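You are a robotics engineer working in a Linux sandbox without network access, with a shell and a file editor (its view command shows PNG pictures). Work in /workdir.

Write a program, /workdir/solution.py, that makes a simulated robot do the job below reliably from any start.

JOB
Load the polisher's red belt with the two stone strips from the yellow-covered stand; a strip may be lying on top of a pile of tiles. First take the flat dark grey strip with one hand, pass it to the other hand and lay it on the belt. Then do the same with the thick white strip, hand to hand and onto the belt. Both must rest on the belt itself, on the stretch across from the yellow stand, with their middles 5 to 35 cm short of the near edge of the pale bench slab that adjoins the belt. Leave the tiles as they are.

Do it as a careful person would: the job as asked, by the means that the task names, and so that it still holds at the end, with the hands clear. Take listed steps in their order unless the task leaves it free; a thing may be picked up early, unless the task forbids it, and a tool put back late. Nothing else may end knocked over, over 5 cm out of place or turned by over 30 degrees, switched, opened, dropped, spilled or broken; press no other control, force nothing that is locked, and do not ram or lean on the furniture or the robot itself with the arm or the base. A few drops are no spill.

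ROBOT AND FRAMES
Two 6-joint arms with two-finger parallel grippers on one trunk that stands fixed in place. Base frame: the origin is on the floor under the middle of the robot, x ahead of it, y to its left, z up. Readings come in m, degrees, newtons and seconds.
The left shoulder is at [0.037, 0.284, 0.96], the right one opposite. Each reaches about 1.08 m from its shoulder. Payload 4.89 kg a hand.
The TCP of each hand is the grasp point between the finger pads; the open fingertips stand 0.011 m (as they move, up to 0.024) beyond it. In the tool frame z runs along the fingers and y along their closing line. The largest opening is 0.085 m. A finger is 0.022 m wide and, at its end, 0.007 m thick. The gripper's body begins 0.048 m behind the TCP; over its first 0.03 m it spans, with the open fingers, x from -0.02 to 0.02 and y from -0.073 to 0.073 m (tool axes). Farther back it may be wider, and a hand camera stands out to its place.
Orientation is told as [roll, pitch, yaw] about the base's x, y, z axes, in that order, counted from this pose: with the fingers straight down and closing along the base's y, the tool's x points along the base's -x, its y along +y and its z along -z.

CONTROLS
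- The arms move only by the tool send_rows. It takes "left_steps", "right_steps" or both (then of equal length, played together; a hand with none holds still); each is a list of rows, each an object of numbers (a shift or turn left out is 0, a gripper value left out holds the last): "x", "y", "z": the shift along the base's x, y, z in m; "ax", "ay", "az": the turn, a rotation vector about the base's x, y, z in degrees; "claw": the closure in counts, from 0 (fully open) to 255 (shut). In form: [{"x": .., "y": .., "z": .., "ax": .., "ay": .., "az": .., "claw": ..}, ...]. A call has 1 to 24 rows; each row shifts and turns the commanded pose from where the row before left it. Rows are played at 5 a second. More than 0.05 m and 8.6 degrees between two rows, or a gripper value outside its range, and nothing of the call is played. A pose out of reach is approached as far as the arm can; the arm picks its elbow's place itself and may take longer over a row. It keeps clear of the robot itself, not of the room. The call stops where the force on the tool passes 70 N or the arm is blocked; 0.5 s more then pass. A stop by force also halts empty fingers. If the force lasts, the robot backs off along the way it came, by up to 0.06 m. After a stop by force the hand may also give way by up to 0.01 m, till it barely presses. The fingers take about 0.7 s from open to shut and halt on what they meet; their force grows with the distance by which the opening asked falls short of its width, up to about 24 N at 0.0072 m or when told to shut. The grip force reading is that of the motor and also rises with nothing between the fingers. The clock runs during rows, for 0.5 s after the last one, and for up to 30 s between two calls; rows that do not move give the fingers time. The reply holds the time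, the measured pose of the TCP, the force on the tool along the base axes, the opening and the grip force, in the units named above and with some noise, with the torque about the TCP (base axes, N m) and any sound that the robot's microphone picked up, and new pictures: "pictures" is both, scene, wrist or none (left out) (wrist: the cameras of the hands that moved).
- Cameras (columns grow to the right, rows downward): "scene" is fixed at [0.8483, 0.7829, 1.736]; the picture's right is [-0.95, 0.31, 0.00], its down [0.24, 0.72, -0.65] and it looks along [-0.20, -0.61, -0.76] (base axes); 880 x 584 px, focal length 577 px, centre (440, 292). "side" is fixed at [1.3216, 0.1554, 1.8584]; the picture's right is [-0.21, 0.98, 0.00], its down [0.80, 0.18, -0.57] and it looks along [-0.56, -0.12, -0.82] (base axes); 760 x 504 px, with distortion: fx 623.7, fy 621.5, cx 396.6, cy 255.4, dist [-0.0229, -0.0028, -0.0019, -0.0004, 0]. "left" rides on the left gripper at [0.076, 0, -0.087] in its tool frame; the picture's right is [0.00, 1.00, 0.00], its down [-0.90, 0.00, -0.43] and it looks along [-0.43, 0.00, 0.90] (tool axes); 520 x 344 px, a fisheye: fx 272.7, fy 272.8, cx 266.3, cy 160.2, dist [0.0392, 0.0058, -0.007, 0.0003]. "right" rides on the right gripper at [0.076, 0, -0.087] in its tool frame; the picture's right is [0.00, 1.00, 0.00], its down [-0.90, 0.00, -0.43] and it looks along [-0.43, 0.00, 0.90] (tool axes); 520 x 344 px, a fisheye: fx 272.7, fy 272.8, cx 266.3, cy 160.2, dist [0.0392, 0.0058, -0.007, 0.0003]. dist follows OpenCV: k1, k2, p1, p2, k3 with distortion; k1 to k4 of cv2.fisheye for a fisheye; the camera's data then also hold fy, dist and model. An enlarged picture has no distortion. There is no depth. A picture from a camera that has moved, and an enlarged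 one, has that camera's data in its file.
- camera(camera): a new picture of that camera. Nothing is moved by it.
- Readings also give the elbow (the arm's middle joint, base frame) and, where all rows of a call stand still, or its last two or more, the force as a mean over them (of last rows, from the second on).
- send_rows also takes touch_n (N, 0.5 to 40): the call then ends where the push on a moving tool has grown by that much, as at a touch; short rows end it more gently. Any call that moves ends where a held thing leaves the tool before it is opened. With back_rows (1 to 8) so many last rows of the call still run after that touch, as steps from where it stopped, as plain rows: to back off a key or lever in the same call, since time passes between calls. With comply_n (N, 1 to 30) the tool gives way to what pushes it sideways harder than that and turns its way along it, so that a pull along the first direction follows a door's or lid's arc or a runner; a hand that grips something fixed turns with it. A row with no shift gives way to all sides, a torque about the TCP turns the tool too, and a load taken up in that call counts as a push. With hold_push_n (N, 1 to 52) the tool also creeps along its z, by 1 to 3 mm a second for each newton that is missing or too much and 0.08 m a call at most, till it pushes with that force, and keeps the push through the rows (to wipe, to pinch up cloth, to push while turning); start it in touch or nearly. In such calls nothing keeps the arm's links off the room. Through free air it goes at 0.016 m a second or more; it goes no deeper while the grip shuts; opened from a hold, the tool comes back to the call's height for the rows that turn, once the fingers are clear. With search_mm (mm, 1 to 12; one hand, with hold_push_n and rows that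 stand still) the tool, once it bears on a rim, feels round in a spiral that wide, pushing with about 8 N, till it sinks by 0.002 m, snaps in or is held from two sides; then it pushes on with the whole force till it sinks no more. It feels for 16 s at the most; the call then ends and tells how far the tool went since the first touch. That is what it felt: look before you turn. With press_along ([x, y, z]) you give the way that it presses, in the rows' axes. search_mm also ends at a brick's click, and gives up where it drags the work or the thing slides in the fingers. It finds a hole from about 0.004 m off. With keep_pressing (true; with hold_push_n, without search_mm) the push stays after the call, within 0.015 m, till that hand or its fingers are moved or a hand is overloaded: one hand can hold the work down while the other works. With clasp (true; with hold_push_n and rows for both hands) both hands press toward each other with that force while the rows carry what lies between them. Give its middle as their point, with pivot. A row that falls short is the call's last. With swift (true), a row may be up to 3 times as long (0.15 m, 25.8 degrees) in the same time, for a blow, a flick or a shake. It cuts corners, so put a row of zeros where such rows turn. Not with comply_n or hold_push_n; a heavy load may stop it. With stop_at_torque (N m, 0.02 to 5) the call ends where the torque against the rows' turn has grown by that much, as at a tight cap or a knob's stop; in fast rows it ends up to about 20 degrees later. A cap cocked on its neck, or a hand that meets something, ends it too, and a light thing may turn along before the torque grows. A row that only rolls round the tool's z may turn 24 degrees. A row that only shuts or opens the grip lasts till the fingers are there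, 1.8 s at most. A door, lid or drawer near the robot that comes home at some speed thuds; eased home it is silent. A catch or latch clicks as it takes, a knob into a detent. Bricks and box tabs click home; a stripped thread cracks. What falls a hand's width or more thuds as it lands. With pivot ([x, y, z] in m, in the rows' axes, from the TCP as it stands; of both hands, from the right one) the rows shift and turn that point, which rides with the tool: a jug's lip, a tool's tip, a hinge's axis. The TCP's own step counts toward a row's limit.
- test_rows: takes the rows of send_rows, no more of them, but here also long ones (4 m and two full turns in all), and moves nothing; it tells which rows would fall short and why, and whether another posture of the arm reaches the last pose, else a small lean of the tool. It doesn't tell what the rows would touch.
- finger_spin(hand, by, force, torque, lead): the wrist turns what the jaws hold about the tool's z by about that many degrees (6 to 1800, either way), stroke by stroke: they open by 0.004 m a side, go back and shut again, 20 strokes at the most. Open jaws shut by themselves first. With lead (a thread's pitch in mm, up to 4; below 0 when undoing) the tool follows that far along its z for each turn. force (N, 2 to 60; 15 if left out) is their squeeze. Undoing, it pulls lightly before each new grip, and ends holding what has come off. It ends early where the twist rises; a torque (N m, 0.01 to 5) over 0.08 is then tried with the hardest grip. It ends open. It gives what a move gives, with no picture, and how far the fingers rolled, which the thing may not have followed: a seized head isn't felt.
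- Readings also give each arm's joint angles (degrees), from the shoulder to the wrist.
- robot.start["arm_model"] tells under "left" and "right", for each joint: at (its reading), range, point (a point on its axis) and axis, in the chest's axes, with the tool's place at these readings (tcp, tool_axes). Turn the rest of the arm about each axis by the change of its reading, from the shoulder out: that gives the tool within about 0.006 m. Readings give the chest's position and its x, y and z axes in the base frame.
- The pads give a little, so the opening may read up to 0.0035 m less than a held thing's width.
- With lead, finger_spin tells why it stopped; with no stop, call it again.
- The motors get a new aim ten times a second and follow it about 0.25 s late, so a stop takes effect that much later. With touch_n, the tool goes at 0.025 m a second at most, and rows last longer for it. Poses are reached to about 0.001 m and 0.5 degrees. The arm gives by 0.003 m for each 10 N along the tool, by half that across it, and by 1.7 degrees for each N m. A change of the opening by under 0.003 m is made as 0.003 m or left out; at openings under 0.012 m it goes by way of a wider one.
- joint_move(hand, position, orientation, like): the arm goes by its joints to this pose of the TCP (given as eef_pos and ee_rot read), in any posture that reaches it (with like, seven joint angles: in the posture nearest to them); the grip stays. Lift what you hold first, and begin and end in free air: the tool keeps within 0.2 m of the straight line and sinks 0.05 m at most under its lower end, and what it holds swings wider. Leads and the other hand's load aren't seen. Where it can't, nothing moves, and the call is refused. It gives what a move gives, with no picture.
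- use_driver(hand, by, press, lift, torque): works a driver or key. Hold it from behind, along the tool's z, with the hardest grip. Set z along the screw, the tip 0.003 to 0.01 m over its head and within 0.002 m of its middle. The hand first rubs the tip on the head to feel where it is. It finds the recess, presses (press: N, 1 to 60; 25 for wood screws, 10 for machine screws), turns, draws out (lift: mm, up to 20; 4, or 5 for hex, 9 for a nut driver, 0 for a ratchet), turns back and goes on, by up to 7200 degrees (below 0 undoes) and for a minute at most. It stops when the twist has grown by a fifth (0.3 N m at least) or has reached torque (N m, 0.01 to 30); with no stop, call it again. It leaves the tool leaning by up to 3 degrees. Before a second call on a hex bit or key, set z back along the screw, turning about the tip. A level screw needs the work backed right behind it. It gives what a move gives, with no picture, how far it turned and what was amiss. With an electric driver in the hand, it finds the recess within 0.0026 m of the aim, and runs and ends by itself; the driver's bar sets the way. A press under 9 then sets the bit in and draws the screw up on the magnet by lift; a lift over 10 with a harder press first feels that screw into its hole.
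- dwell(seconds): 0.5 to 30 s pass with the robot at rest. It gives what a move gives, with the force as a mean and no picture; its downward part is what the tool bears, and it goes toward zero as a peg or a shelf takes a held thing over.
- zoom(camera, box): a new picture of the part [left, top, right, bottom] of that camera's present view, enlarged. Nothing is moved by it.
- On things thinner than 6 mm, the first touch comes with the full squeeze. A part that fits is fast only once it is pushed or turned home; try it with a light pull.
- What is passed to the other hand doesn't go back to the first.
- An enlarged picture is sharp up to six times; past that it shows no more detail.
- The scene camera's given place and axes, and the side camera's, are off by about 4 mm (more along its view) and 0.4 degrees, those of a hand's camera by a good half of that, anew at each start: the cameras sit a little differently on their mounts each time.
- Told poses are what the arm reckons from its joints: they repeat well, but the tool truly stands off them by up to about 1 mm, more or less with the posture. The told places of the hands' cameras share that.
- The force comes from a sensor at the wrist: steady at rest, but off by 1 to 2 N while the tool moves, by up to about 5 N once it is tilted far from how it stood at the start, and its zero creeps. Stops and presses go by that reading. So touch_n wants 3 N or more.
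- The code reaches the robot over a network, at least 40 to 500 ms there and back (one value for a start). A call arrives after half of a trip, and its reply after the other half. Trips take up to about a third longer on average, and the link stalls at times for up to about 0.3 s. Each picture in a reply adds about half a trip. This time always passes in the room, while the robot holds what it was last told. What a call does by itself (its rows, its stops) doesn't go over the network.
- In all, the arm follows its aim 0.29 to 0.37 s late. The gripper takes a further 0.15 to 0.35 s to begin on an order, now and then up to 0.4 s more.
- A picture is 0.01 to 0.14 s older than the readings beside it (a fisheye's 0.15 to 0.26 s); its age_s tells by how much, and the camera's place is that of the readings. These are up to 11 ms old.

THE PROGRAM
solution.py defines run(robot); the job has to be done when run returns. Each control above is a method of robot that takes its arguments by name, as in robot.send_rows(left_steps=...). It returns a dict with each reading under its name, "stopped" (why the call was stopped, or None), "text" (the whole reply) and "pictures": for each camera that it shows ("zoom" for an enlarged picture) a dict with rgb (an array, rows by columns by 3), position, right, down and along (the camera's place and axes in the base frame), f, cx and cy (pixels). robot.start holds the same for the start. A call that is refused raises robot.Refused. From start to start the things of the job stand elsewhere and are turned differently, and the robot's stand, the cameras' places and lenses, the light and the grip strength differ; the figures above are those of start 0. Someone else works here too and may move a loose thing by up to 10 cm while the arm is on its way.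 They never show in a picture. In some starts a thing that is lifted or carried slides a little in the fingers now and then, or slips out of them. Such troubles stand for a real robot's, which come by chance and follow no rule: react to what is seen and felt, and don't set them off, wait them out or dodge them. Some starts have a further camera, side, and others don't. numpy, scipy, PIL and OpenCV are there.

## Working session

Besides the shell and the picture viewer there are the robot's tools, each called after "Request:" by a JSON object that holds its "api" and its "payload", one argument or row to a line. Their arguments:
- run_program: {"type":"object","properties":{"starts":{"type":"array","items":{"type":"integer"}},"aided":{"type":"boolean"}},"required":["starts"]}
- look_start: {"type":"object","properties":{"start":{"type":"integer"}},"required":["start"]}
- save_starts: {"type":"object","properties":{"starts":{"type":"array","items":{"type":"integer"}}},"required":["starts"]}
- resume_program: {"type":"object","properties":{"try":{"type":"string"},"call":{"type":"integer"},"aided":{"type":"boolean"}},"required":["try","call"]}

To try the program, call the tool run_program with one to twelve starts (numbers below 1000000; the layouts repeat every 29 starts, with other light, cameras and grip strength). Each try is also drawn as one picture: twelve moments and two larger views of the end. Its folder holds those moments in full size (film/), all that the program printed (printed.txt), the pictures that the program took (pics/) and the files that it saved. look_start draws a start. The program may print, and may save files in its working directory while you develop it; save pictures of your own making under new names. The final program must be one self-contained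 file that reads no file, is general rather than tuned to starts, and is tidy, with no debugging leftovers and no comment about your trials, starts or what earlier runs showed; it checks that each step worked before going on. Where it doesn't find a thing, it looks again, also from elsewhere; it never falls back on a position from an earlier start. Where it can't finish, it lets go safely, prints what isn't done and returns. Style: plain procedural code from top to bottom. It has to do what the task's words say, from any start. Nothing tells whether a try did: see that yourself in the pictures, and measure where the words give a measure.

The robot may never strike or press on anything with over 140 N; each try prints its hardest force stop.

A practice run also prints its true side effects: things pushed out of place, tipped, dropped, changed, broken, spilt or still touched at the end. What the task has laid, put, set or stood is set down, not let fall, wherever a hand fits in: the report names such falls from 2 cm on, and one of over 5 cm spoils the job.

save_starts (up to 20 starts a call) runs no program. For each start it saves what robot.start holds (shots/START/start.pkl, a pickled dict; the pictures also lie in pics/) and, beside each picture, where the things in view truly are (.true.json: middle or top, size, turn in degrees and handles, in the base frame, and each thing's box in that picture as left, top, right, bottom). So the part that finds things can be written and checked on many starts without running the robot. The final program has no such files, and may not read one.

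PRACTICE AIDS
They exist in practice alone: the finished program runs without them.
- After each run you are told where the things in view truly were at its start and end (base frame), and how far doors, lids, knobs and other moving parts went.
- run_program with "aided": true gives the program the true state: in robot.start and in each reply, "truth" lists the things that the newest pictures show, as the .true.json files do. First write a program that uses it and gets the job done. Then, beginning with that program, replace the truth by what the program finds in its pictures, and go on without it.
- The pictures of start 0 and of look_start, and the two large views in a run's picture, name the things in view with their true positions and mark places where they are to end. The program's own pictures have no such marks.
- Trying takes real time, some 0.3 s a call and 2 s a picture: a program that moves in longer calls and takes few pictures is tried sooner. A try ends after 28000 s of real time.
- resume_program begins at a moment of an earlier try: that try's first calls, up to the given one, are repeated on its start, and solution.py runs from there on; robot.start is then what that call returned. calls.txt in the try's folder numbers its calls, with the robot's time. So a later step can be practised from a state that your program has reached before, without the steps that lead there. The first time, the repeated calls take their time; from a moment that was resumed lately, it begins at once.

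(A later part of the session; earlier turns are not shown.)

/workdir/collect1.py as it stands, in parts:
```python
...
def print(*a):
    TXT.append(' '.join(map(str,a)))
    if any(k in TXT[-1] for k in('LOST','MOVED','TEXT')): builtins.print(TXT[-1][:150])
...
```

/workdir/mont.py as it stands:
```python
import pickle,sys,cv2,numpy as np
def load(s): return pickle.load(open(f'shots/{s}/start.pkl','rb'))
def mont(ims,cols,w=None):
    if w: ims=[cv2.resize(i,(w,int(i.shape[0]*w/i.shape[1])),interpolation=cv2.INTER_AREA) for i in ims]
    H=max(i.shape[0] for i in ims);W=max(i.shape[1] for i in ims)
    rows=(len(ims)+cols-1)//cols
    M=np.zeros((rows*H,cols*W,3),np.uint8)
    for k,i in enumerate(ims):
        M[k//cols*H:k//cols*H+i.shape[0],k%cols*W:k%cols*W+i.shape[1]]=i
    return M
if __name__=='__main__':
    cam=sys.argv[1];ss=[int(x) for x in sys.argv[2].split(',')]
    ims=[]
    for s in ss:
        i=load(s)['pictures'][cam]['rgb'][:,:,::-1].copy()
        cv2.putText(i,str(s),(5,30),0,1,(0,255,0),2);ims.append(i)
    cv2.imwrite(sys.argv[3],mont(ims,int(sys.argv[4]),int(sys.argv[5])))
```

Request:
{"api": "run_program", "payload": {
  "starts": [7,8,9,10,11,12,14,15,16,17,18,19],
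  "aided": true
}}

```text
start 7: the program ran to its end; ended at 136 s after 65 calls; force stops 0; side effects: none; picture: runs/007_start7/film.png
truly, at the start (base frame, m): broken stone strip middle [0.68, 0.344, 0.806], turned -83.0 degrees; start of the belt top [0.8, -0.456, 0.83], turned -90.0 degrees; stone strip middle [0.869, 0.365, 0.984], turned 0.0 degrees; raw tile middle [0.868, 0.372, 0.964], turned -85.0 degrees; raw tile middle [0.877, 0.37, 0.954], turned -87.0 degrees; raw tile middle [0.873, 0.372, 0.944], turned -88.0 degrees
truly, at the end (base frame, m): broken stone strip middle [0.811, -0.48, 0.836], turned 0.0 degrees; start of the belt top [0.8, -0.456, 0.83], turned -90.0 degrees; stone strip middle [0.809, -0.433, 0.845], turned 180.0 degrees
truly, parts that move: far guide roller turns from 0 (shut) to 360 (open) degrees: 0 at the start, 0 to 0 on the way, 0 at the end; near guide roller turns from 0 (shut) to 360 (open) degrees: 0 at the start, 0 to 0 on the way, 0 at the end

start 8: the program ran to its end; ended at 127 s after 65 calls; force stops 0; side effects: none; picture: runs/007_start8/film.png
truly, at the start (base frame, m): broken stone strip middle [0.686, 0.373, 0.806], turned -108.0 degrees; start of the belt top [0.8, -0.456, 0.83], turned -90.0 degrees; stone strip middle [0.869, 0.365, 0.984], turned 0.0 degrees
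truly, at the end (base frame, m): broken stone strip middle [0.81, -0.481, 0.836], turned 0.0 degrees; start of the belt top [0.8, -0.456, 0.83], turned -90.0 degrees; stone strip middle [0.81, -0.434, 0.845], turned -180.0 degrees
truly, parts that move: far guide roller turns from 0 (shut) to 360 (open) degrees: 0 at the start, 0 to 0 on the way, 0 at the end; near guide roller turns from 0 (shut) to 360 (open) degrees: 0 at the start, 0 to 0 on the way, 0 at the end

start 9: the program ran to its end; ended at 165 s after 65 calls; force stops 0; side effects: none; picture: runs/007_start9/film.png
truly, at the start (base frame, m): broken stone strip middle [0.755, 0.356, 0.806], turned -84.0 degrees; start of the belt top [0.85, -0.456, 0.83], turned -90.0 degrees; stone strip middle [0.919, 0.365, 0.984], turned 0.0 degrees
truly, at the end (base frame, m): broken stone strip middle [0.859, -0.479, 0.836], turned 0.0 degrees; start of the belt top [0.85, -0.456, 0.83], turned -90.0 degrees; stone strip middle [0.86, -0.433, 0.845], turned -180.0 degrees
truly, parts that move: far guide roller turns from 0 (shut) to 360 (open) degrees: 0 at the start, 0 to 0 on the way, 0 at the end; near guide roller turns from 0 (shut) to 360 (open) degrees: 0 at the start, 0 to 0 on the way, 0 at the end

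start 10: the program ran to its end; ended at 148 s after 65 calls; force stops 0; side effects: none; picture: runs/007_start10/film.png
truly, at the start (base frame, m): broken stone strip middle [0.712, 0.431, 0.806], turned 91.0 degrees; start of the belt top [0.85, -0.406, 0.83], turned -90.0 degrees; stone strip middle [0.919, 0.415, 0.984], turned 0.0 degrees
truly, at the end (base frame, m): broken stone strip middle [0.86, -0.431, 0.836], turned -180.0 degrees; start of the belt top [0.85, -0.406, 0.83], turned -90.0 degrees; stone strip middle [0.859, -0.385, 0.845], turned 180.0 degrees
truly, parts that move: far guide roller turns from 0 (shut) to 360 (open) degrees: 0 at the start, 0 to 0 on the way, 0 at the end; near guide roller turns from 0 (shut) to 360 (open) degrees: 0 at the start, 0 to 0 on the way, 0 at the end

start 11: the program ran to its end; ended at 144 s after 65 calls; force stops 0; side effects: none; picture: runs/007_start11/film.png
truly, at the start (base frame, m): broken stone strip middle [0.683, 0.416, 0.806], turned -100.0 degrees; start of the belt top [0.8, -0.406, 0.83], turned -90.0 degrees; stone strip middle [0.869, 0.415, 0.984], turned 0.0 degrees; raw tile middle [0.868, 0.422, 0.964], turned -85.0 degrees
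truly, at the end (base frame, m): broken stone strip middle [0.81, -0.431, 0.836], turned 0.0 degrees; start of the belt top [0.8, -0.406, 0.83], turned -90.0 degrees; stone strip middle [0.811, -0.384, 0.845], turned -180.0 degrees
truly, parts that move: far guide roller turns from 0 (shut) to 360 (open) degrees: 0 at the start, 0 to 0 on the way, 0 at the end; near guide roller turns from 0 (shut) to 360 (open) degrees: 0 at the start, 0 to 0 on the way, 0 at the end

start 12: the program ran to its end; ended at 156 s after 65 calls; force stops 0; side effects: none; picture: runs/007_start12/film.png
truly, at the start (base frame, m): broken stone strip middle [0.675, 0.392, 0.806], turned -98.0 degrees; start of the belt top [0.8, -0.406, 0.83], turned -90.0 degrees; stone strip middle [0.869, 0.415, 0.984], turned 0.0 degrees; raw tile middle [0.868, 0.422, 0.964], turned -85.0 degrees; raw tile middle [0.877, 0.42, 0.954], turned -87.0 degrees; raw tile middle [0.873, 0.422, 0.944], turned -88.0 degrees; raw tile middle [0.871, 0.424, 0.934], turned -87.0 degrees; raw tile middle [0.868, 0.424, 0.924], turned -88.0 degrees; raw tile middle [0.877, 0.422, 0.914], turned -88.0 degrees; raw tile middle [0.874, 0.419, 0.904], turned -87.0 degrees; raw tile middle [0.869, 0.419, 0.894], turned -89.0 degrees; raw tile middle [0.868, 0.418, 0.884], turned -87.0 degrees; raw tile middle [0.877, 0.419, 0.874], turned -86.0 degrees; raw tile middle [0.873, 0.421, 0.864], turned -85.0 degrees; raw tile middle [0.871, 0.421, 0.854], turned -86.0 degrees; raw tile middle [0.867, 0.419, 0.845], turned -86.0 degrees
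truly, at the end (base frame, m): broken stone strip middle [0.811, -0.431, 0.836], turned 0.0 degrees; start of the belt top [0.8, -0.406, 0.83], turned -90.0 degrees; stone strip middle [0.811, -0.384, 0.845], turned 180.0 degrees
truly, parts that move: far guide roller turns from 0 (shut) to 360 (open) degrees: 0 at the start, 0 to 0 on the way, 0 at the end; near guide roller turns from 0 (shut) to 360 (open) degrees: 0 at the start, 0 to 0 on the way, 0 at the end

start 14: the program ran to its end; ended at 131 s after 65 calls; force stops 0; side effects: none; picture: runs/007_start14/film.png
truly, at the start (base frame, m): broken stone strip middle [0.684, 0.391, 0.806], turned 75.0 degrees; start of the belt top [0.8, -0.406, 0.83], turned -90.0 degrees; stone strip middle [0.869, 0.415, 0.984], turned 0.0 degrees; raw tile middle [0.868, 0.422, 0.964], turned -85.0 degrees; raw tile middle [0.877, 0.42, 0.954], turned -87.0 degrees; raw tile middle [0.873, 0.422, 0.944], turned -88.0 degrees; raw tile middle [0.871, 0.424, 0.934], turned -87.0 degrees; raw tile middle [0.868, 0.424, 0.924], turned -88.0 degrees; raw tile middle [0.877, 0.422, 0.914], turned -88.0 degrees; raw tile middle [0.874, 0.419, 0.904], turned -87.0 degrees; raw tile middle [0.869, 0.419, 0.894], turned -89.0 degrees; raw tile middle [0.868, 0.418, 0.884], turned -87.0 degrees; raw tile middle [0.877, 0.419, 0.874], turned -86.0 degrees; raw tile middle [0.873, 0.421, 0.864], turned -85.0 degrees; raw tile middle [0.871, 0.421, 0.854], turned -86.0 degrees; raw tile middle [0.867, 0.419, 0.845], turned -86.0 degrees
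truly, at the end (base frame, m): broken stone strip middle [0.81, -0.431, 0.836], turned -180.0 degrees; start of the belt top [0.8, -0.406, 0.83], turned -90.0 degrees; stone strip middle [0.81, -0.384, 0.845], turned 180.0 degrees
truly, parts that move: far guide roller turns from 0 (shut) to 360 (open) degrees: 0 at the start, 0 to 0 on the way, 0 at the end; near guide roller turns from 0 (shut) to 360 (open) degrees: 0 at the start, 0 to 0 on the way, 0 at the end

start 15: the program ran to its end; ended at 147 s after 65 calls; force stops 0; side effects: none; picture: runs/007_start15/film.png
truly, at the start (base frame, m): broken stone strip middle [0.739, 0.333, 0.806], turned -86.0 degrees; start of the belt top [0.85, -0.456, 0.83], turned -90.0 degrees; stone strip middle [0.919, 0.365, 0.984], turned 0.0 degrees
truly, at the end (base frame, m): broken stone strip middle [0.859, -0.481, 0.836], turned 0.0 degrees; start of the belt top [0.85, -0.456, 0.83], turned -90.0 degrees; stone strip middle [0.86, -0.434, 0.845], turned 180.0 degrees
truly, parts that move: far guide roller turns from 0 (shut) to 360 (open) degrees: 0 at the start, 0 to 0 on the way, 0 at the end; near guide roller turns from 0 (shut) to 360 (open) degrees: 0 at the start, 0 to 0 on the way, 0 at the end

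start 16: the program ran to its end; ended at 151 s after 65 calls; force stops 0; side effects: none; picture: runs/007_start16/film.png
truly, at the start (base frame, m): broken stone strip middle [0.192, 0.713, 0.806], turned -37.0 degrees; start of the belt top [0.853, 0.208, 0.83], turned -45.0 degrees; stone strip middle [0.32, 0.837, 0.984], turned 45.0 degrees; raw tile middle [0.315, 0.841, 0.964], turned -40.0 degrees; raw tile middle [0.323, 0.847, 0.954], turned -42.0 degrees; raw tile middle [0.318, 0.845, 0.944], turned -43.0 degrees; raw tile middle [0.316, 0.845, 0.934], turned -42.0 degrees; raw tile middle [0.314, 0.843, 0.924], turned -43.0 degrees; raw tile middle [0.322, 0.848, 0.914], turned -43.0 degrees; raw tile middle [0.321, 0.844, 0.904], turned -42.0 degrees; raw tile middle [0.318, 0.84, 0.894], turned -44.0 degrees; raw tile middle [0.317, 0.839, 0.884], turned -42.0 degrees; raw tile middle [0.324, 0.846, 0.874], turned -41.0 degrees; raw tile middle [0.32, 0.844, 0.864], turned -40.0 degrees; raw tile middle [0.318, 0.843, 0.854], turned -41.0 degrees; raw tile middle [0.316, 0.839, 0.845], turned -41.0 degrees
truly, at the end (base frame, m): broken stone strip middle [0.874, 0.197, 0.836], turned -135.0 degrees; start of the belt top [0.853, 0.208, 0.83], turned -45.0 degrees; stone strip middle [0.845, 0.231, 0.845], turned -135.0 degrees
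truly, parts that move: tail drum turns from 0 (shut) to 360 (open) degrees: 0 at the start, 0 to 0 on the way, 0 at the end; far guide roller turns from 0 (shut) to 360 (open) degrees: 0 at the start, 0 to 0 on the way, 0 at the end; near guide roller turns from 0 (shut) to 360 (open) degrees: 0 at the start, 0 to 0 on the way, 0 at the end
      TEXT right hand out of reach, approached as far as the arm can: row 3 (row 3: joint 3 at its end (1 is at the shoulder); short by 0.019 m and 1.
      TEXT right hand out of reach, approached as far as the arm can: row 14 (row 14: joint 3 at its end (1 is at the shoulder); short by 0.029 m and 
      TEXT right hand out of reach, approached as far as the arm can: row 5 (row 5: joint 3 at its end (1 is at the shoulder); short by 0.019 m and 1.
      TEXT right hand out of reach, approached as far as the arm can: row 1 (row 1: joint 3 at its end (1 is at the shoulder); short by 0.011 m and 0.
      TEXT right hand out of reach, approached as far as the arm can: row 14 (row 14: joint 3 at its end (1 is at the shoulder); short by 0.021 m and 
      TEXT right hand out of reach, approached as far as the arm can: row 2 (row 2: joint 3 at its end (1 is at the shoulder); short by 0.011 m and 0.

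start 17: the program ran to its end; ended at 130 s after 65 calls; force stops 0; side effects: none; picture: runs/007_start17/film.png
truly, at the start (base frame, m): broken stone strip middle [0.732, 0.47, 0.806], turned -84.0 degrees; start of the belt top [0.85, -0.356, 0.83], turned -90.0 degrees; stone strip middle [0.919, 0.465, 0.984], turned 0.0 degrees; raw tile middle [0.918, 0.471, 0.964], turned -85.0 degrees; raw tile middle [0.927, 0.47, 0.954], turned -87.0 degrees; raw tile middle [0.923, 0.472, 0.944], turned -88.0 degrees; raw tile middle [0.921, 0.473, 0.934], turned -87.0 degrees; raw tile middle [0.918, 0.473, 0.924], turned -88.0 degrees; raw tile middle [0.927, 0.471, 0.914], turned -88.0 degrees; raw tile middle [0.924, 0.469, 0.904], turned -88.0 degrees; raw tile middle [0.919, 0.469, 0.894], turned -89.0 degrees
truly, at the end (base frame, m): broken stone strip middle [0.86, -0.38, 0.836], turned 0.0 degrees; start of the belt top [0.85, -0.356, 0.83], turned -90.0 degrees; stone strip middle [0.859, -0.334, 0.845], turned 180.0 degrees
truly, parts that move: far guide roller turns from 0 (shut) to 360 (open) degrees: 0 at the start, 0 to 0 on the way, 0 at the end; near guide roller turns from 0 (shut) to 360 (open) degrees: 0 at the start, 0 to 0 on the way, 0 at the end

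start 18: the program ran to its end; ended at 122 s after 65 calls; force stops 0; side effects: none; picture: runs/007_start18/film.png
truly, at the start (base frame, m): broken stone strip middle [0.667, 0.356, 0.806], turned -100.0 degrees; start of the belt top [0.8, -0.456, 0.83], turned -90.0 degrees; stone strip middle [0.869, 0.365, 0.984], turned 0.0 degrees; raw tile middle [0.868, 0.371, 0.964], turned -85.0 degrees; raw tile middle [0.877, 0.37, 0.954], turned -87.0 degrees; raw tile middle [0.873, 0.372, 0.944], turned -88.0 degrees; raw tile middle [0.871, 0.373, 0.934], turned -87.0 degrees; raw tile middle [0.868, 0.373, 0.924], turned -88.0 degrees; raw tile middle [0.877, 0.371, 0.914], turned -88.0 degrees; raw tile middle [0.874, 0.369, 0.904], turned -88.0 degrees; raw tile middle [0.869, 0.369, 0.894], turned -89.0 degrees; raw tile middle [0.868, 0.368, 0.884], turned -87.0 degrees
truly, at the end (base frame, m): broken stone strip middle [0.811, -0.482, 0.836], turned 0.0 degrees; start of the belt top [0.8, -0.456, 0.83], turned -90.0 degrees; stone strip middle [0.811, -0.435, 0.845], turned 180.0 degrees
truly, parts that move: far guide roller turns from 0 (shut) to 360 (open) degrees: 0 at the start, 0 to 0 on the way, 0 at the end

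start 19: the program ran to its end; ended at 125 s after 70 calls; force stops 0; side effects: none; picture: runs/007_start19/film.png
truly, at the start (base frame, m): broken stone strip middle [0.698, 0.402, 0.806], turned -89.0 degrees; start of the belt top [0.8, -0.406, 0.83], turned -90.0 degrees; stone strip middle [0.869, 0.415, 0.984], turned 0.0 degrees; raw tile middle [0.868, 0.421, 0.964], turned -85.0 degrees; raw tile middle [0.877, 0.42, 0.954], turned -87.0 degrees; raw tile middle [0.873, 0.422, 0.944], turned -88.0 degrees; raw tile middle [0.871, 0.423, 0.934], turned -87.0 degrees; raw tile middle [0.868, 0.423, 0.924], turned -88.0 degrees; raw tile middle [0.877, 0.421, 0.914], turned -88.0 degrees; raw tile middle [0.874, 0.419, 0.904], turned -88.0 degrees; raw tile middle [0.869, 0.419, 0.894], turned -89.0 degrees; raw tile middle [0.868, 0.418, 0.884], turned -87.0 degrees; raw tile middle [0.877, 0.419, 0.874], turned -86.0 degrees; raw tile middle [0.873, 0.42, 0.864], turned -85.0 degrees; raw tile middle [0.871, 0.42, 0.854], turned -86.0 degrees; raw tile middle [0.867, 0.419, 0.845], turned -86.0 degrees
truly, at the end (base frame, m): broken stone strip middle [0.811, -0.432, 0.836], turned 0.0 degrees; start of the belt top [0.8, -0.406, 0.83], turned -90.0 degrees; stone strip middle [0.811, -0.384, 0.845], turned 180.0 degrees
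truly, parts that move: far guide roller turns from 0 (shut) to 360 (open) degrees: 0 at the start, 0 to 0 on the way, 0 at the end; near guide roller turns from 0 (shut) to 360 (open) degrees: 0 at the start, 0 to 0 on the way, 0 at the end
MOVED
```

```bash
cd /workdir; ls . runs; grep -v STOP runs/007_start19/log.txt | cut -c1-150 | head -14;  grep -v STOP runs/007_start19/log.txt | grep -B3 -A3 MOVED | cut -c1-150; cat > slides.py <<'E'
import glob,re,sys
for f in sorted(glob.glob('runs/00[6-9]*/log.txt')+glob.glob('runs/006*/printed.txt')):
    out=[]
    for l in open(f):
        m=re.match(r'(\w+)\s+t=.*? (\w+)\s+c=(\[.*?\]) yaw=(\S+) tilt=(\S+) rel=\[\s*(\S+)\s+(\S+)\s+(\S+)\]',l)
        if m and m[1] in('gripped','lift2','ho','ho2','taken','over2'): out.append(f"{m[1][:3]}({float(m[6]):.0f},{float(m[8]):.0f},{m[5]})")
        if m and m[1]=='plan' and m[2]=='stone': out.append('| Wyaw '+m[4])
    print(f.split('/')[1],' '.join(out))
E
python3 slides.py
```

```text
.:
base.py
cam.py
col.py
collect1.py
kin.py
mont.py
pics
pm.py
runs
shots
solution.py
start0
tab.py
v

runs:
003_start16
004_start0
005_start28
006_start1
006_start13
006_start2
006_start3
006_start5
006_start6
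007_start10
007_start11
007_start12
007_start14
007_start15
007_start16
007_start17
007_start18
007_start19
007_start7
007_start8
007_start9
plan       t=   7.1 broken c=[0.698, 0.402, 0.806] yaw=-89.0 tilt=0 rel=[103. -41. 313.] open=0.0851 ff=0.1 F=[0.4, -0.2, -0.5] M=[0.03, 0.04, 0.02]  
high       t=  10.5 broken c=[0.698, 0.402, 0.806] yaw=-89.0 tilt=0 rel=[ 87.   2. 312.] open=0.0452 ff=0.0 F=[1.5, 0.4, 0.6] M=[-0.1, 0.18, 0.12]  []
hover      t=  12.2 broken c=[0.698, 0.402, 0.806] yaw=-89.0 tilt=0 rel=[-17.  -0. 131.] open=0.0452 ff=0.0 F=[1.4, 0.2, 1.0] M=[-0.1, 0.14, 0.11]  []
low        t=  13.5 broken c=[0.728, 0.41, 0.806] yaw=-89.0 tilt=0 rel=[-11. -30.  55.] open=0.0452 ff=0.1 F=[0.9, 0.3, 0.7] M=[-0.08, 0.08, 0.08]  []
MOVED
plan       t=  15.6 broken c=[0.728, 0.41, 0.806] yaw=-89.0 tilt=0 rel=[ 80. -32. 316.] open=0.0452 ff=0.0 F=[1.0, 0.5, 0.1] M=[-0.09, 0.11, 0.07]  []
high       t=  16.7 broken c=[0.728, 0.41, 0.806] yaw=-89.0 tilt=0 rel=[ 88.   0. 312.] open=0.0452 ff=0.1 F=[0.4, 0.3, 0.5] M=[-0.08, 0.02, 0.02]  []
hover      t=  18.4 broken c=[0.728, 0.41, 0.806] yaw=-89.0 tilt=0 rel=[-16.   1. 131.] open=0.0452 ff=0.0 F=[1.5, 1.2, 0.8] M=[-0.2, 0.17, 0.12]  []
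low        t=  19.6 broken c=[0.728, 0.41, 0.806] yaw=-89.0 tilt=0 rel=[-5.  1. 52.] open=0.0452 ff=0.1 F=[0.9, 0.0, 1.2] M=[-0.09, 0.08, 0.06]  []
touch err -0.00011954618136555961
gripped    t=  25.1 broken c=[0.728, 0.41, 0.806] yaw=-89.0 tilt=0 rel=[-15.  -0.  35.] open=0.0199 ff=21.1 F=[1.4, 0.0, 0.8] M=[-0.05, 0.16, 0.1]  []
lift       t=  26.7 broken c=[0.727, 0.41, 0.835] yaw=-89.0 tilt=0 rel=[-14.   0.  35.] open=0.0199 ff=21.0 F=[1.4, 0.1, -1.0] M=[-0.06, 0.17, 0.08]  
lift2      t=  29.1 broken c=[0.728, 0.359, 1.058] yaw=-89.0 tilt=1 rel=[-14.   0.  34.] open=0.0199 ff=20.2 F=[1.1, 0.5, -1.5] M=[-0.1, 0.11, 0.07]  
carry      t=  36.2 broken c=[0.655, 0.166, 1.058] yaw=-179.0 tilt=0 rel=[-15.   1.  34.] open=0.0199 ff=20.8 F=[0.4, -0.9, -1.5] M=[0.14, 0.06, 0.03]
high       t=  10.5 broken c=[0.698, 0.402, 0.806] yaw=-89.0 tilt=0 rel=[ 87.   2. 312.] open=0.0452 ff=0.0 F=[1.5, 0.4, 0.6] M=[-0.1, 0.18, 0.12]  []
hover      t=  12.2 broken c=[0.698, 0.402, 0.806] yaw=-89.0 tilt=0 rel=[-17.  -0. 131.] open=0.0452 ff=0.0 F=[1.4, 0.2, 1.0] M=[-0.1, 0.14, 0.11]  []
low        t=  13.5 broken c=[0.728, 0.41, 0.806] yaw=-89.0 tilt=0 rel=[-11. -30.  55.] open=0.0452 ff=0.1 F=[0.9, 0.3, 0.7] M=[-0.08, 0.08, 0.08]  []
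MOVED
plan       t=  15.6 broken c=[0.728, 0.41, 0.806] yaw=-89.0 tilt=0 rel=[ 80. -32. 316.] open=0.0452 ff=0.0 F=[1.0, 0.5, 0.1] M=[-0.09, 0.11, 0.07]  []
high       t=  16.7 broken c=[0.728, 0.41, 0.806] yaw=-89.0 tilt=0 rel=[ 88.   0. 312.] open=0.0452 ff=0.1 F=[0.4, 0.3, 0.5] M=[-0.08, 0.02, 0.02]  []
hover      t=  18.4 broken c=[0.728, 0.41, 0.806] yaw=-89.0 tilt=0 rel=[-16.   1. 131.] open=0.0452 ff=0.0 F=[1.5, 1.2, 0.8] M=[-0.2, 0.17, 0.12]  []
006_start1 gri(-22,31,0) lif(-22,31,0) ho(-22,31,0) ho2(-22,31,0) tak(-22,26,0) ove(-22,26,0) | Wyaw 0.0 gri(-25,22,0) lif(-25,22,0) ho(-25,21,1) ho2(-25,21,1) tak(-25,19,1) ove(-25,20,1)
006_start13 gri(-15,34,0) lif(-15,34,0) ho(-16,35,0) ho2(-15,35,0) tak(-22,28,0) ove(-22,27,0) | Wyaw -10.0 gri(-24,20,0) lif(-23,21,0) ho(-23,21,0) ho2(-24,20,0) tak(-25,20,0) ove(-25,20,0)
006_start2 gri(-22,31,0) lif(-22,31,0) ho(-22,30,0) ho2(-21,31,0) tak(-23,27,0) ove(-23,27,0) | Wyaw 0.0 gri(-24,21,0) lif(-24,21,0) ho(-24,21,0) ho2(-24,22,0) tak(-26,19,0) ove(-26,19,0)
006_start3 gri(-14,34,0) lif(-14,36,3) ho(-13,35,3) ho2(-13,35,3) tak(-23,28,3) ove(-22,28,3) | Wyaw 2.0 gri(-25,21,0) lif(-25,21,0) ho(-25,21,1) ho2(-25,21,1) tak(-26,19,0) ove(-25,20,1)
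006_start5 gri(-21,30,0) lif(-21,30,0) ho(-23,31,0) ho2(-22,31,0) tak(-23,27,0) ove(-23,28,0) | Wyaw 0.0 gri(-24,21,0) lif(-24,21,0) ho(-24,21,0) ho2(-24,21,0) tak(-24,19,0) ove(-24,19,0)
006_start6 gri(-21,31,0) lif(-22,31,0) ho(-20,35,4) ho2(-20,35,4) tak(-23,29,4) ove(-23,30,2) | Wyaw 0.0 gri(-25,22,0) lif(-24,22,0) ho(-24,24,2) ho2(-25,23,2) tak(-25,20,2) ove(-24,25,3)
007_start10 gri(-22,31,0) lif(-23,30,1) ho(-21,30,0) ho2(-22,31,0) tak(-23,28,0) ove(-23,28,1) | Wyaw 0.0 gri(-25,21,0) lif(-25,21,0) ho(-24,21,0) ho2(-24,21,0) tak(-25,20,0) ove(-25,20,0)
007_start11 gri(-22,30,0) lif(-21,30,0) ho(-21,30,0) ho2(-21,30,1) tak(-22,28,1) ove(-22,28,1) | Wyaw 0.0 gri(-25,21,0) lif(-24,21,0) ho(-23,25,4) ho2(-23,26,4) tak(-26,20,4) ove(-25,23,1)
007_start12 gri(-22,30,0) lif(-23,29,1) ho(-23,29,1) ho2(-23,30,1) tak(-22,28,0) ove(-22,30,3) | Wyaw 0.0 gri(-25,21,0) lif(-25,21,0) ho(-23,29,8) ho2(-23,29,8) tak(-25,20,8) ove(-25,25,3)
007_start14 gri(-22,30,0) lif(-22,29,0) ho(-22,30,0) ho2(-23,30,0) tak(-22,28,0) ove(-22,27,0) | Wyaw 0.0 gri(-25,21,0) lif(-25,21,0) ho(-26,21,0) ho2(-25,20,0) tak(-25,19,0) ove(-25,20,0)
007_start15 gri(-22,31,0) lif(-22,31,1) ho(-22,31,0) ho2(-22,31,0) tak(-21,27,0) ove(-21,28,1) | Wyaw 0.0 gri(-25,21,0) lif(-24,21,0) ho(-25,21,0) ho2(-25,21,0) tak(-25,19,0) ove(-25,20,0)
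007_start16 gri(-21,30,0) lif(-21,31,0) ho(-21,31,0) ho2(-21,30,0) tak(-23,29,0) ove(-23,29,0) | Wyaw 45.0 gri(-25,21,0) lif(-25,21,0) ho(-26,21,0) ho2(-26,21,0) tak(-26,19,0) ove(-25,18,1)
007_start17 gri(-22,30,0) lif(-21,31,0) ho(-22,31,0) ho2(-21,30,0) tak(-22,27,0) ove(-22,27,1) | Wyaw 0.0 gri(-26,21,0) lif(-25,22,1) ho(-26,21,0) ho2(-25,21,0) tak(-24,19,0) ove(-25,19,0)
007_start18 gri(-22,30,0) lif(-21,30,1) ho(-21,33,2) ho2(-20,32,2) tak(-23,29,2) ove(-24,28,3) | Wyaw 0.0 gri(-25,21,0) lif(-24,21,1) ho(-24,25,3) ho2(-24,24,3) tak(-25,20,3) ove(-25,24,1)
007_start19 gri(-15,35,0) lif(-14,34,1) ho(-14,34,0) ho2(-14,34,0) tak(-22,29,0) ove(-23,29,0) | Wyaw 0.0 gri(-25,21,0) lif(-25,20,0) ho(-24,20,0) ho2(-24,20,0) tak(-26,20,0) ove(-26,20,1)
007_start7 gri(-22,31,0) lif(-22,31,1) ho(-22,31,0) ho2(-22,31,0) tak(-23,28,0) ove(-23,28,0) | Wyaw 0.0 gri(-24,21,0) lif(-24,22,0) ho(-24,22,1) ho2(-25,22,1) tak(-24,20,1) ove(-24,19,1)
007_start8 gri(-22,30,0) lif(-21,33,3) ho(-20,35,7) ho2(-20,35,7) tak(-23,29,7) ove(-22,33,3) | Wyaw 0.0 gri(-24,20,0) lif(-24,20,0) ho(-23,23,2) ho2(-24,23,2) tak(-25,19,2) ove(-25,19,2)
007_start9 gri(-15,34,0) lif(-15,34,0) ho(-15,34,0) ho2(-14,34,0) tak(-23,26,0) ove(-22,26,1) | Wyaw 0.0 gri(-25,21,0) lif(-25,20,0) ho(-26,21,0) ho2(-26,21,0) tak(-26,18,0) ove(-26,19,0)
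```

```bash
cd /workdir; cat > logs.py <<'E'
import pickle,glob,numpy as np,cv2
from mont import mont
def runs(pat='runs/00[67]_*'): return sorted(glob.glob(pat),key=lambda f:int(f.split('start')[-1]))
def log(r): return pickle.load(open(r+'/log.pkl','rb'))
def lab(rgb,t):
    i=np.ascontiguousarray(rgb[:,:,::-1]);cv2.putText(i,t,(5,20),0,0.6,(0,255,0),2);return i
E
python3 -c "
from logs import *
ims=[]
for r in runs():
    L=[e for e in log(r) if e['tag']=='survey']
    ims.append(lab(L[1]['pics']['left']['rgb'][:,130:440],r.split('start')[-1]))
cv2.imwrite('v/m1.png',mont(ims,6))
"
```

```text
(no output)
```

View /workdir/v/m1.png

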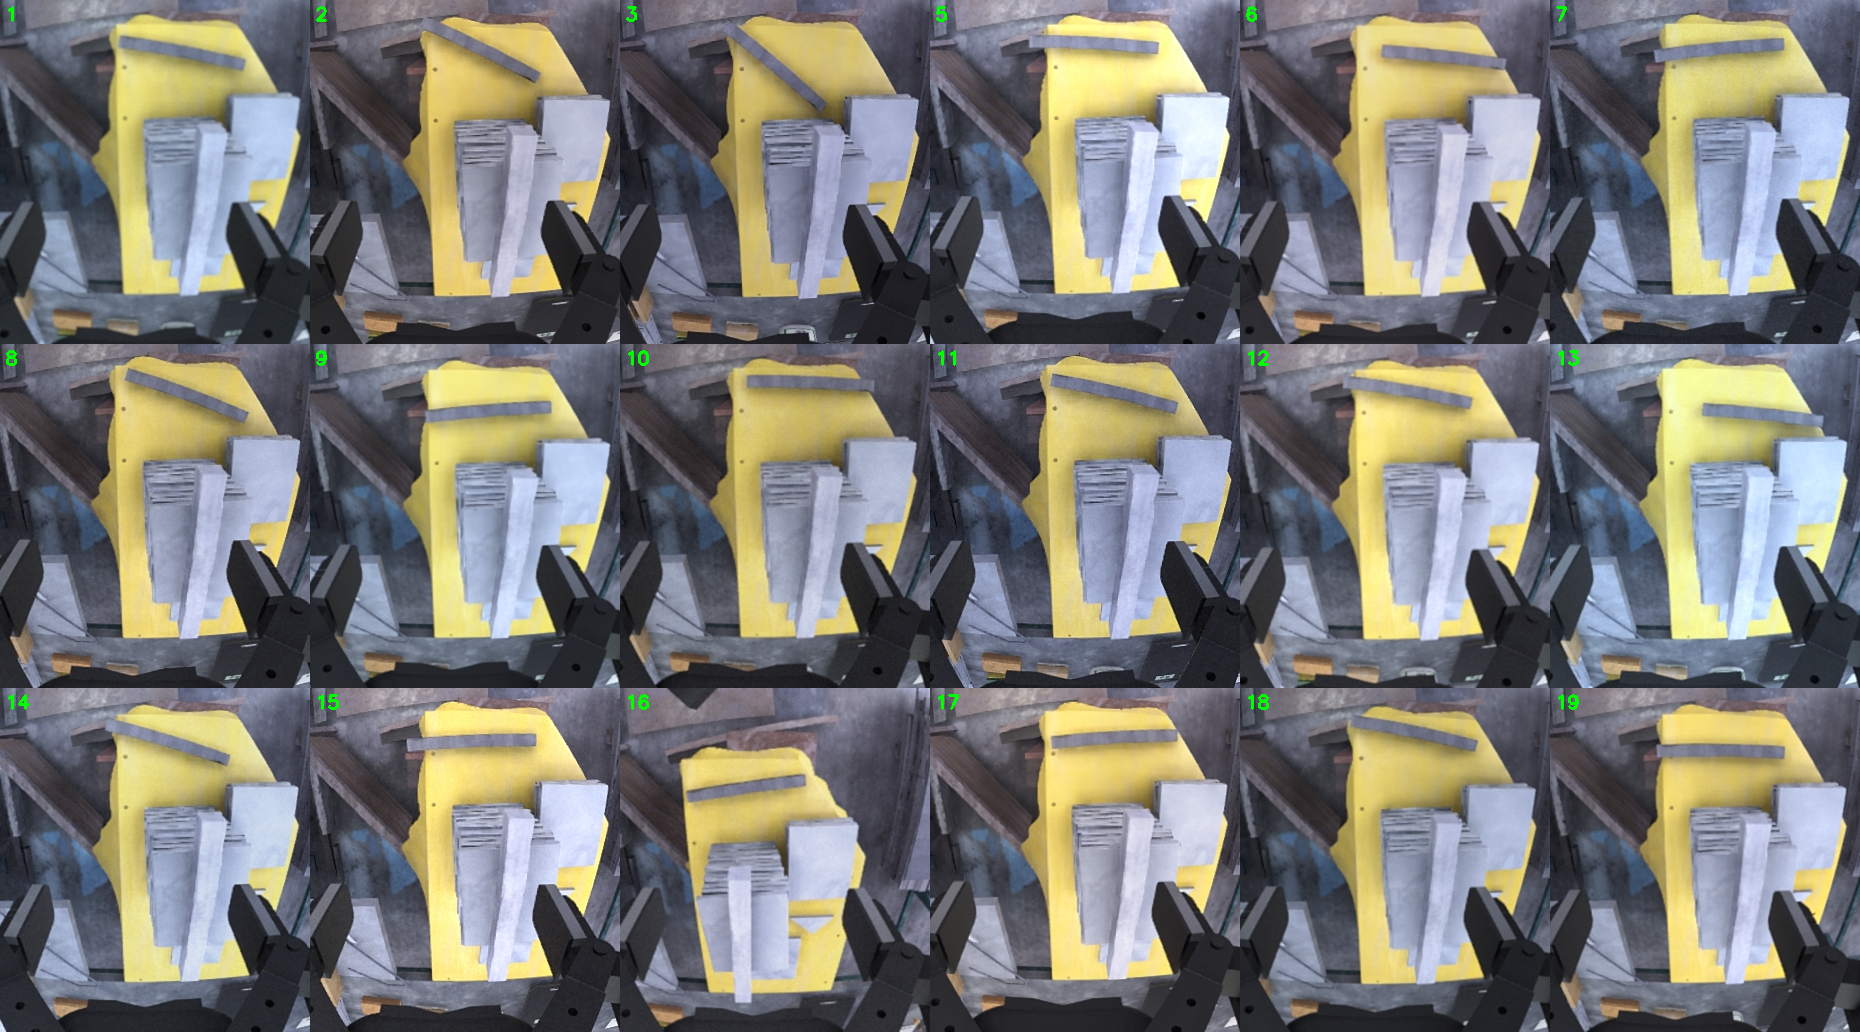

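```bash
cd /workdir; python3 -c "
from logs import *
L=log('runs/007_start16')
for e in L[:5]: print(e['tag'],e['read']['left_eef_pos'],e['read']['left_ee_rot'],e['read']['right_eef_pos'],e['read']['stopped'],e['read']['left_joint angles'])
ims=[]
for r in ['runs/007_start8','runs/007_start12']:
    for e in log(r):
        if e['tag'] in('hover','low','ho_left','ho_right'):
            for c,p in e['pics'].items(): ims.append(lab(p['rgb'][:,100:430],e['tag']))
cv2.imwrite('v/m1.png',mont(ims,6))
"; head -8 runs/007_start16/calls.txt; grep -m3 -E "TEXT|STOP" runs/007_start16/log.txt
```

```text
start [0.2996, 0.7733, 1.1484] [0.0, 0.0, 0.0] [0.4708, 0.0537, 1.1501] None [-74.1, -11.8, 0.0, 99.7, 87.9, 90.0, -74.1]
survey [0.1278, 0.7071, 1.1704] [0.1, -0.2, 45.2] [0.748, 0.1224, 1.1312] None [-103.8, -31.2, 0.0, 108.2, 77.2, 89.9, -58.6]
survey [0.1667, 0.7035, 1.1644] [0.2, 0.0, 45.2] [0.7445, 0.1318, 1.1272] None [-95.5, -30.1, 0.0, 108.5, 78.7, 90.1, -50.3]
survey [0.1584, 0.7388, 1.1608] [-0.3, 0.1, 44.7] [0.7482, 0.1308, 1.1254] None [-96.6, -25.2, 0.0, 106.6, 81.1, 89.9, -51.9]
survey [0.2547, 0.8053, 1.1205] [0.0, 0.2, 45.2] [0.7238, 0.1597, 1.128] None [-81.2, -10.9, 0.0, 103.0, 92.0, 90.1, -36.0]
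1 2.5 s send_rows
2 4.0 s send_rows
3 5.6 s send_rows
4 7.5 s send_rows
5 8.3 s camera
6 11.6 s send_rows
7 13.7 s send_rows
8 15.2 s send_rows
      TEXT right hand out of reach, approached as far as the arm can: row 3 (row 3: joint 3 at its end (1 is at the shoulder); short by 0.019 m and 1.0 degrees)
STOP stopped in row 8 (left hand): the force on the tool changed by as much as was asked; the commanded pose now lies on the row's line, as far along as the tool got
      TEXT right hand out of reach, approached as far as the arm can: row 14 (row 14: joint 3 at its end (1 is at the shoulder); short by 0.029 m and 3.0 degrees)
```

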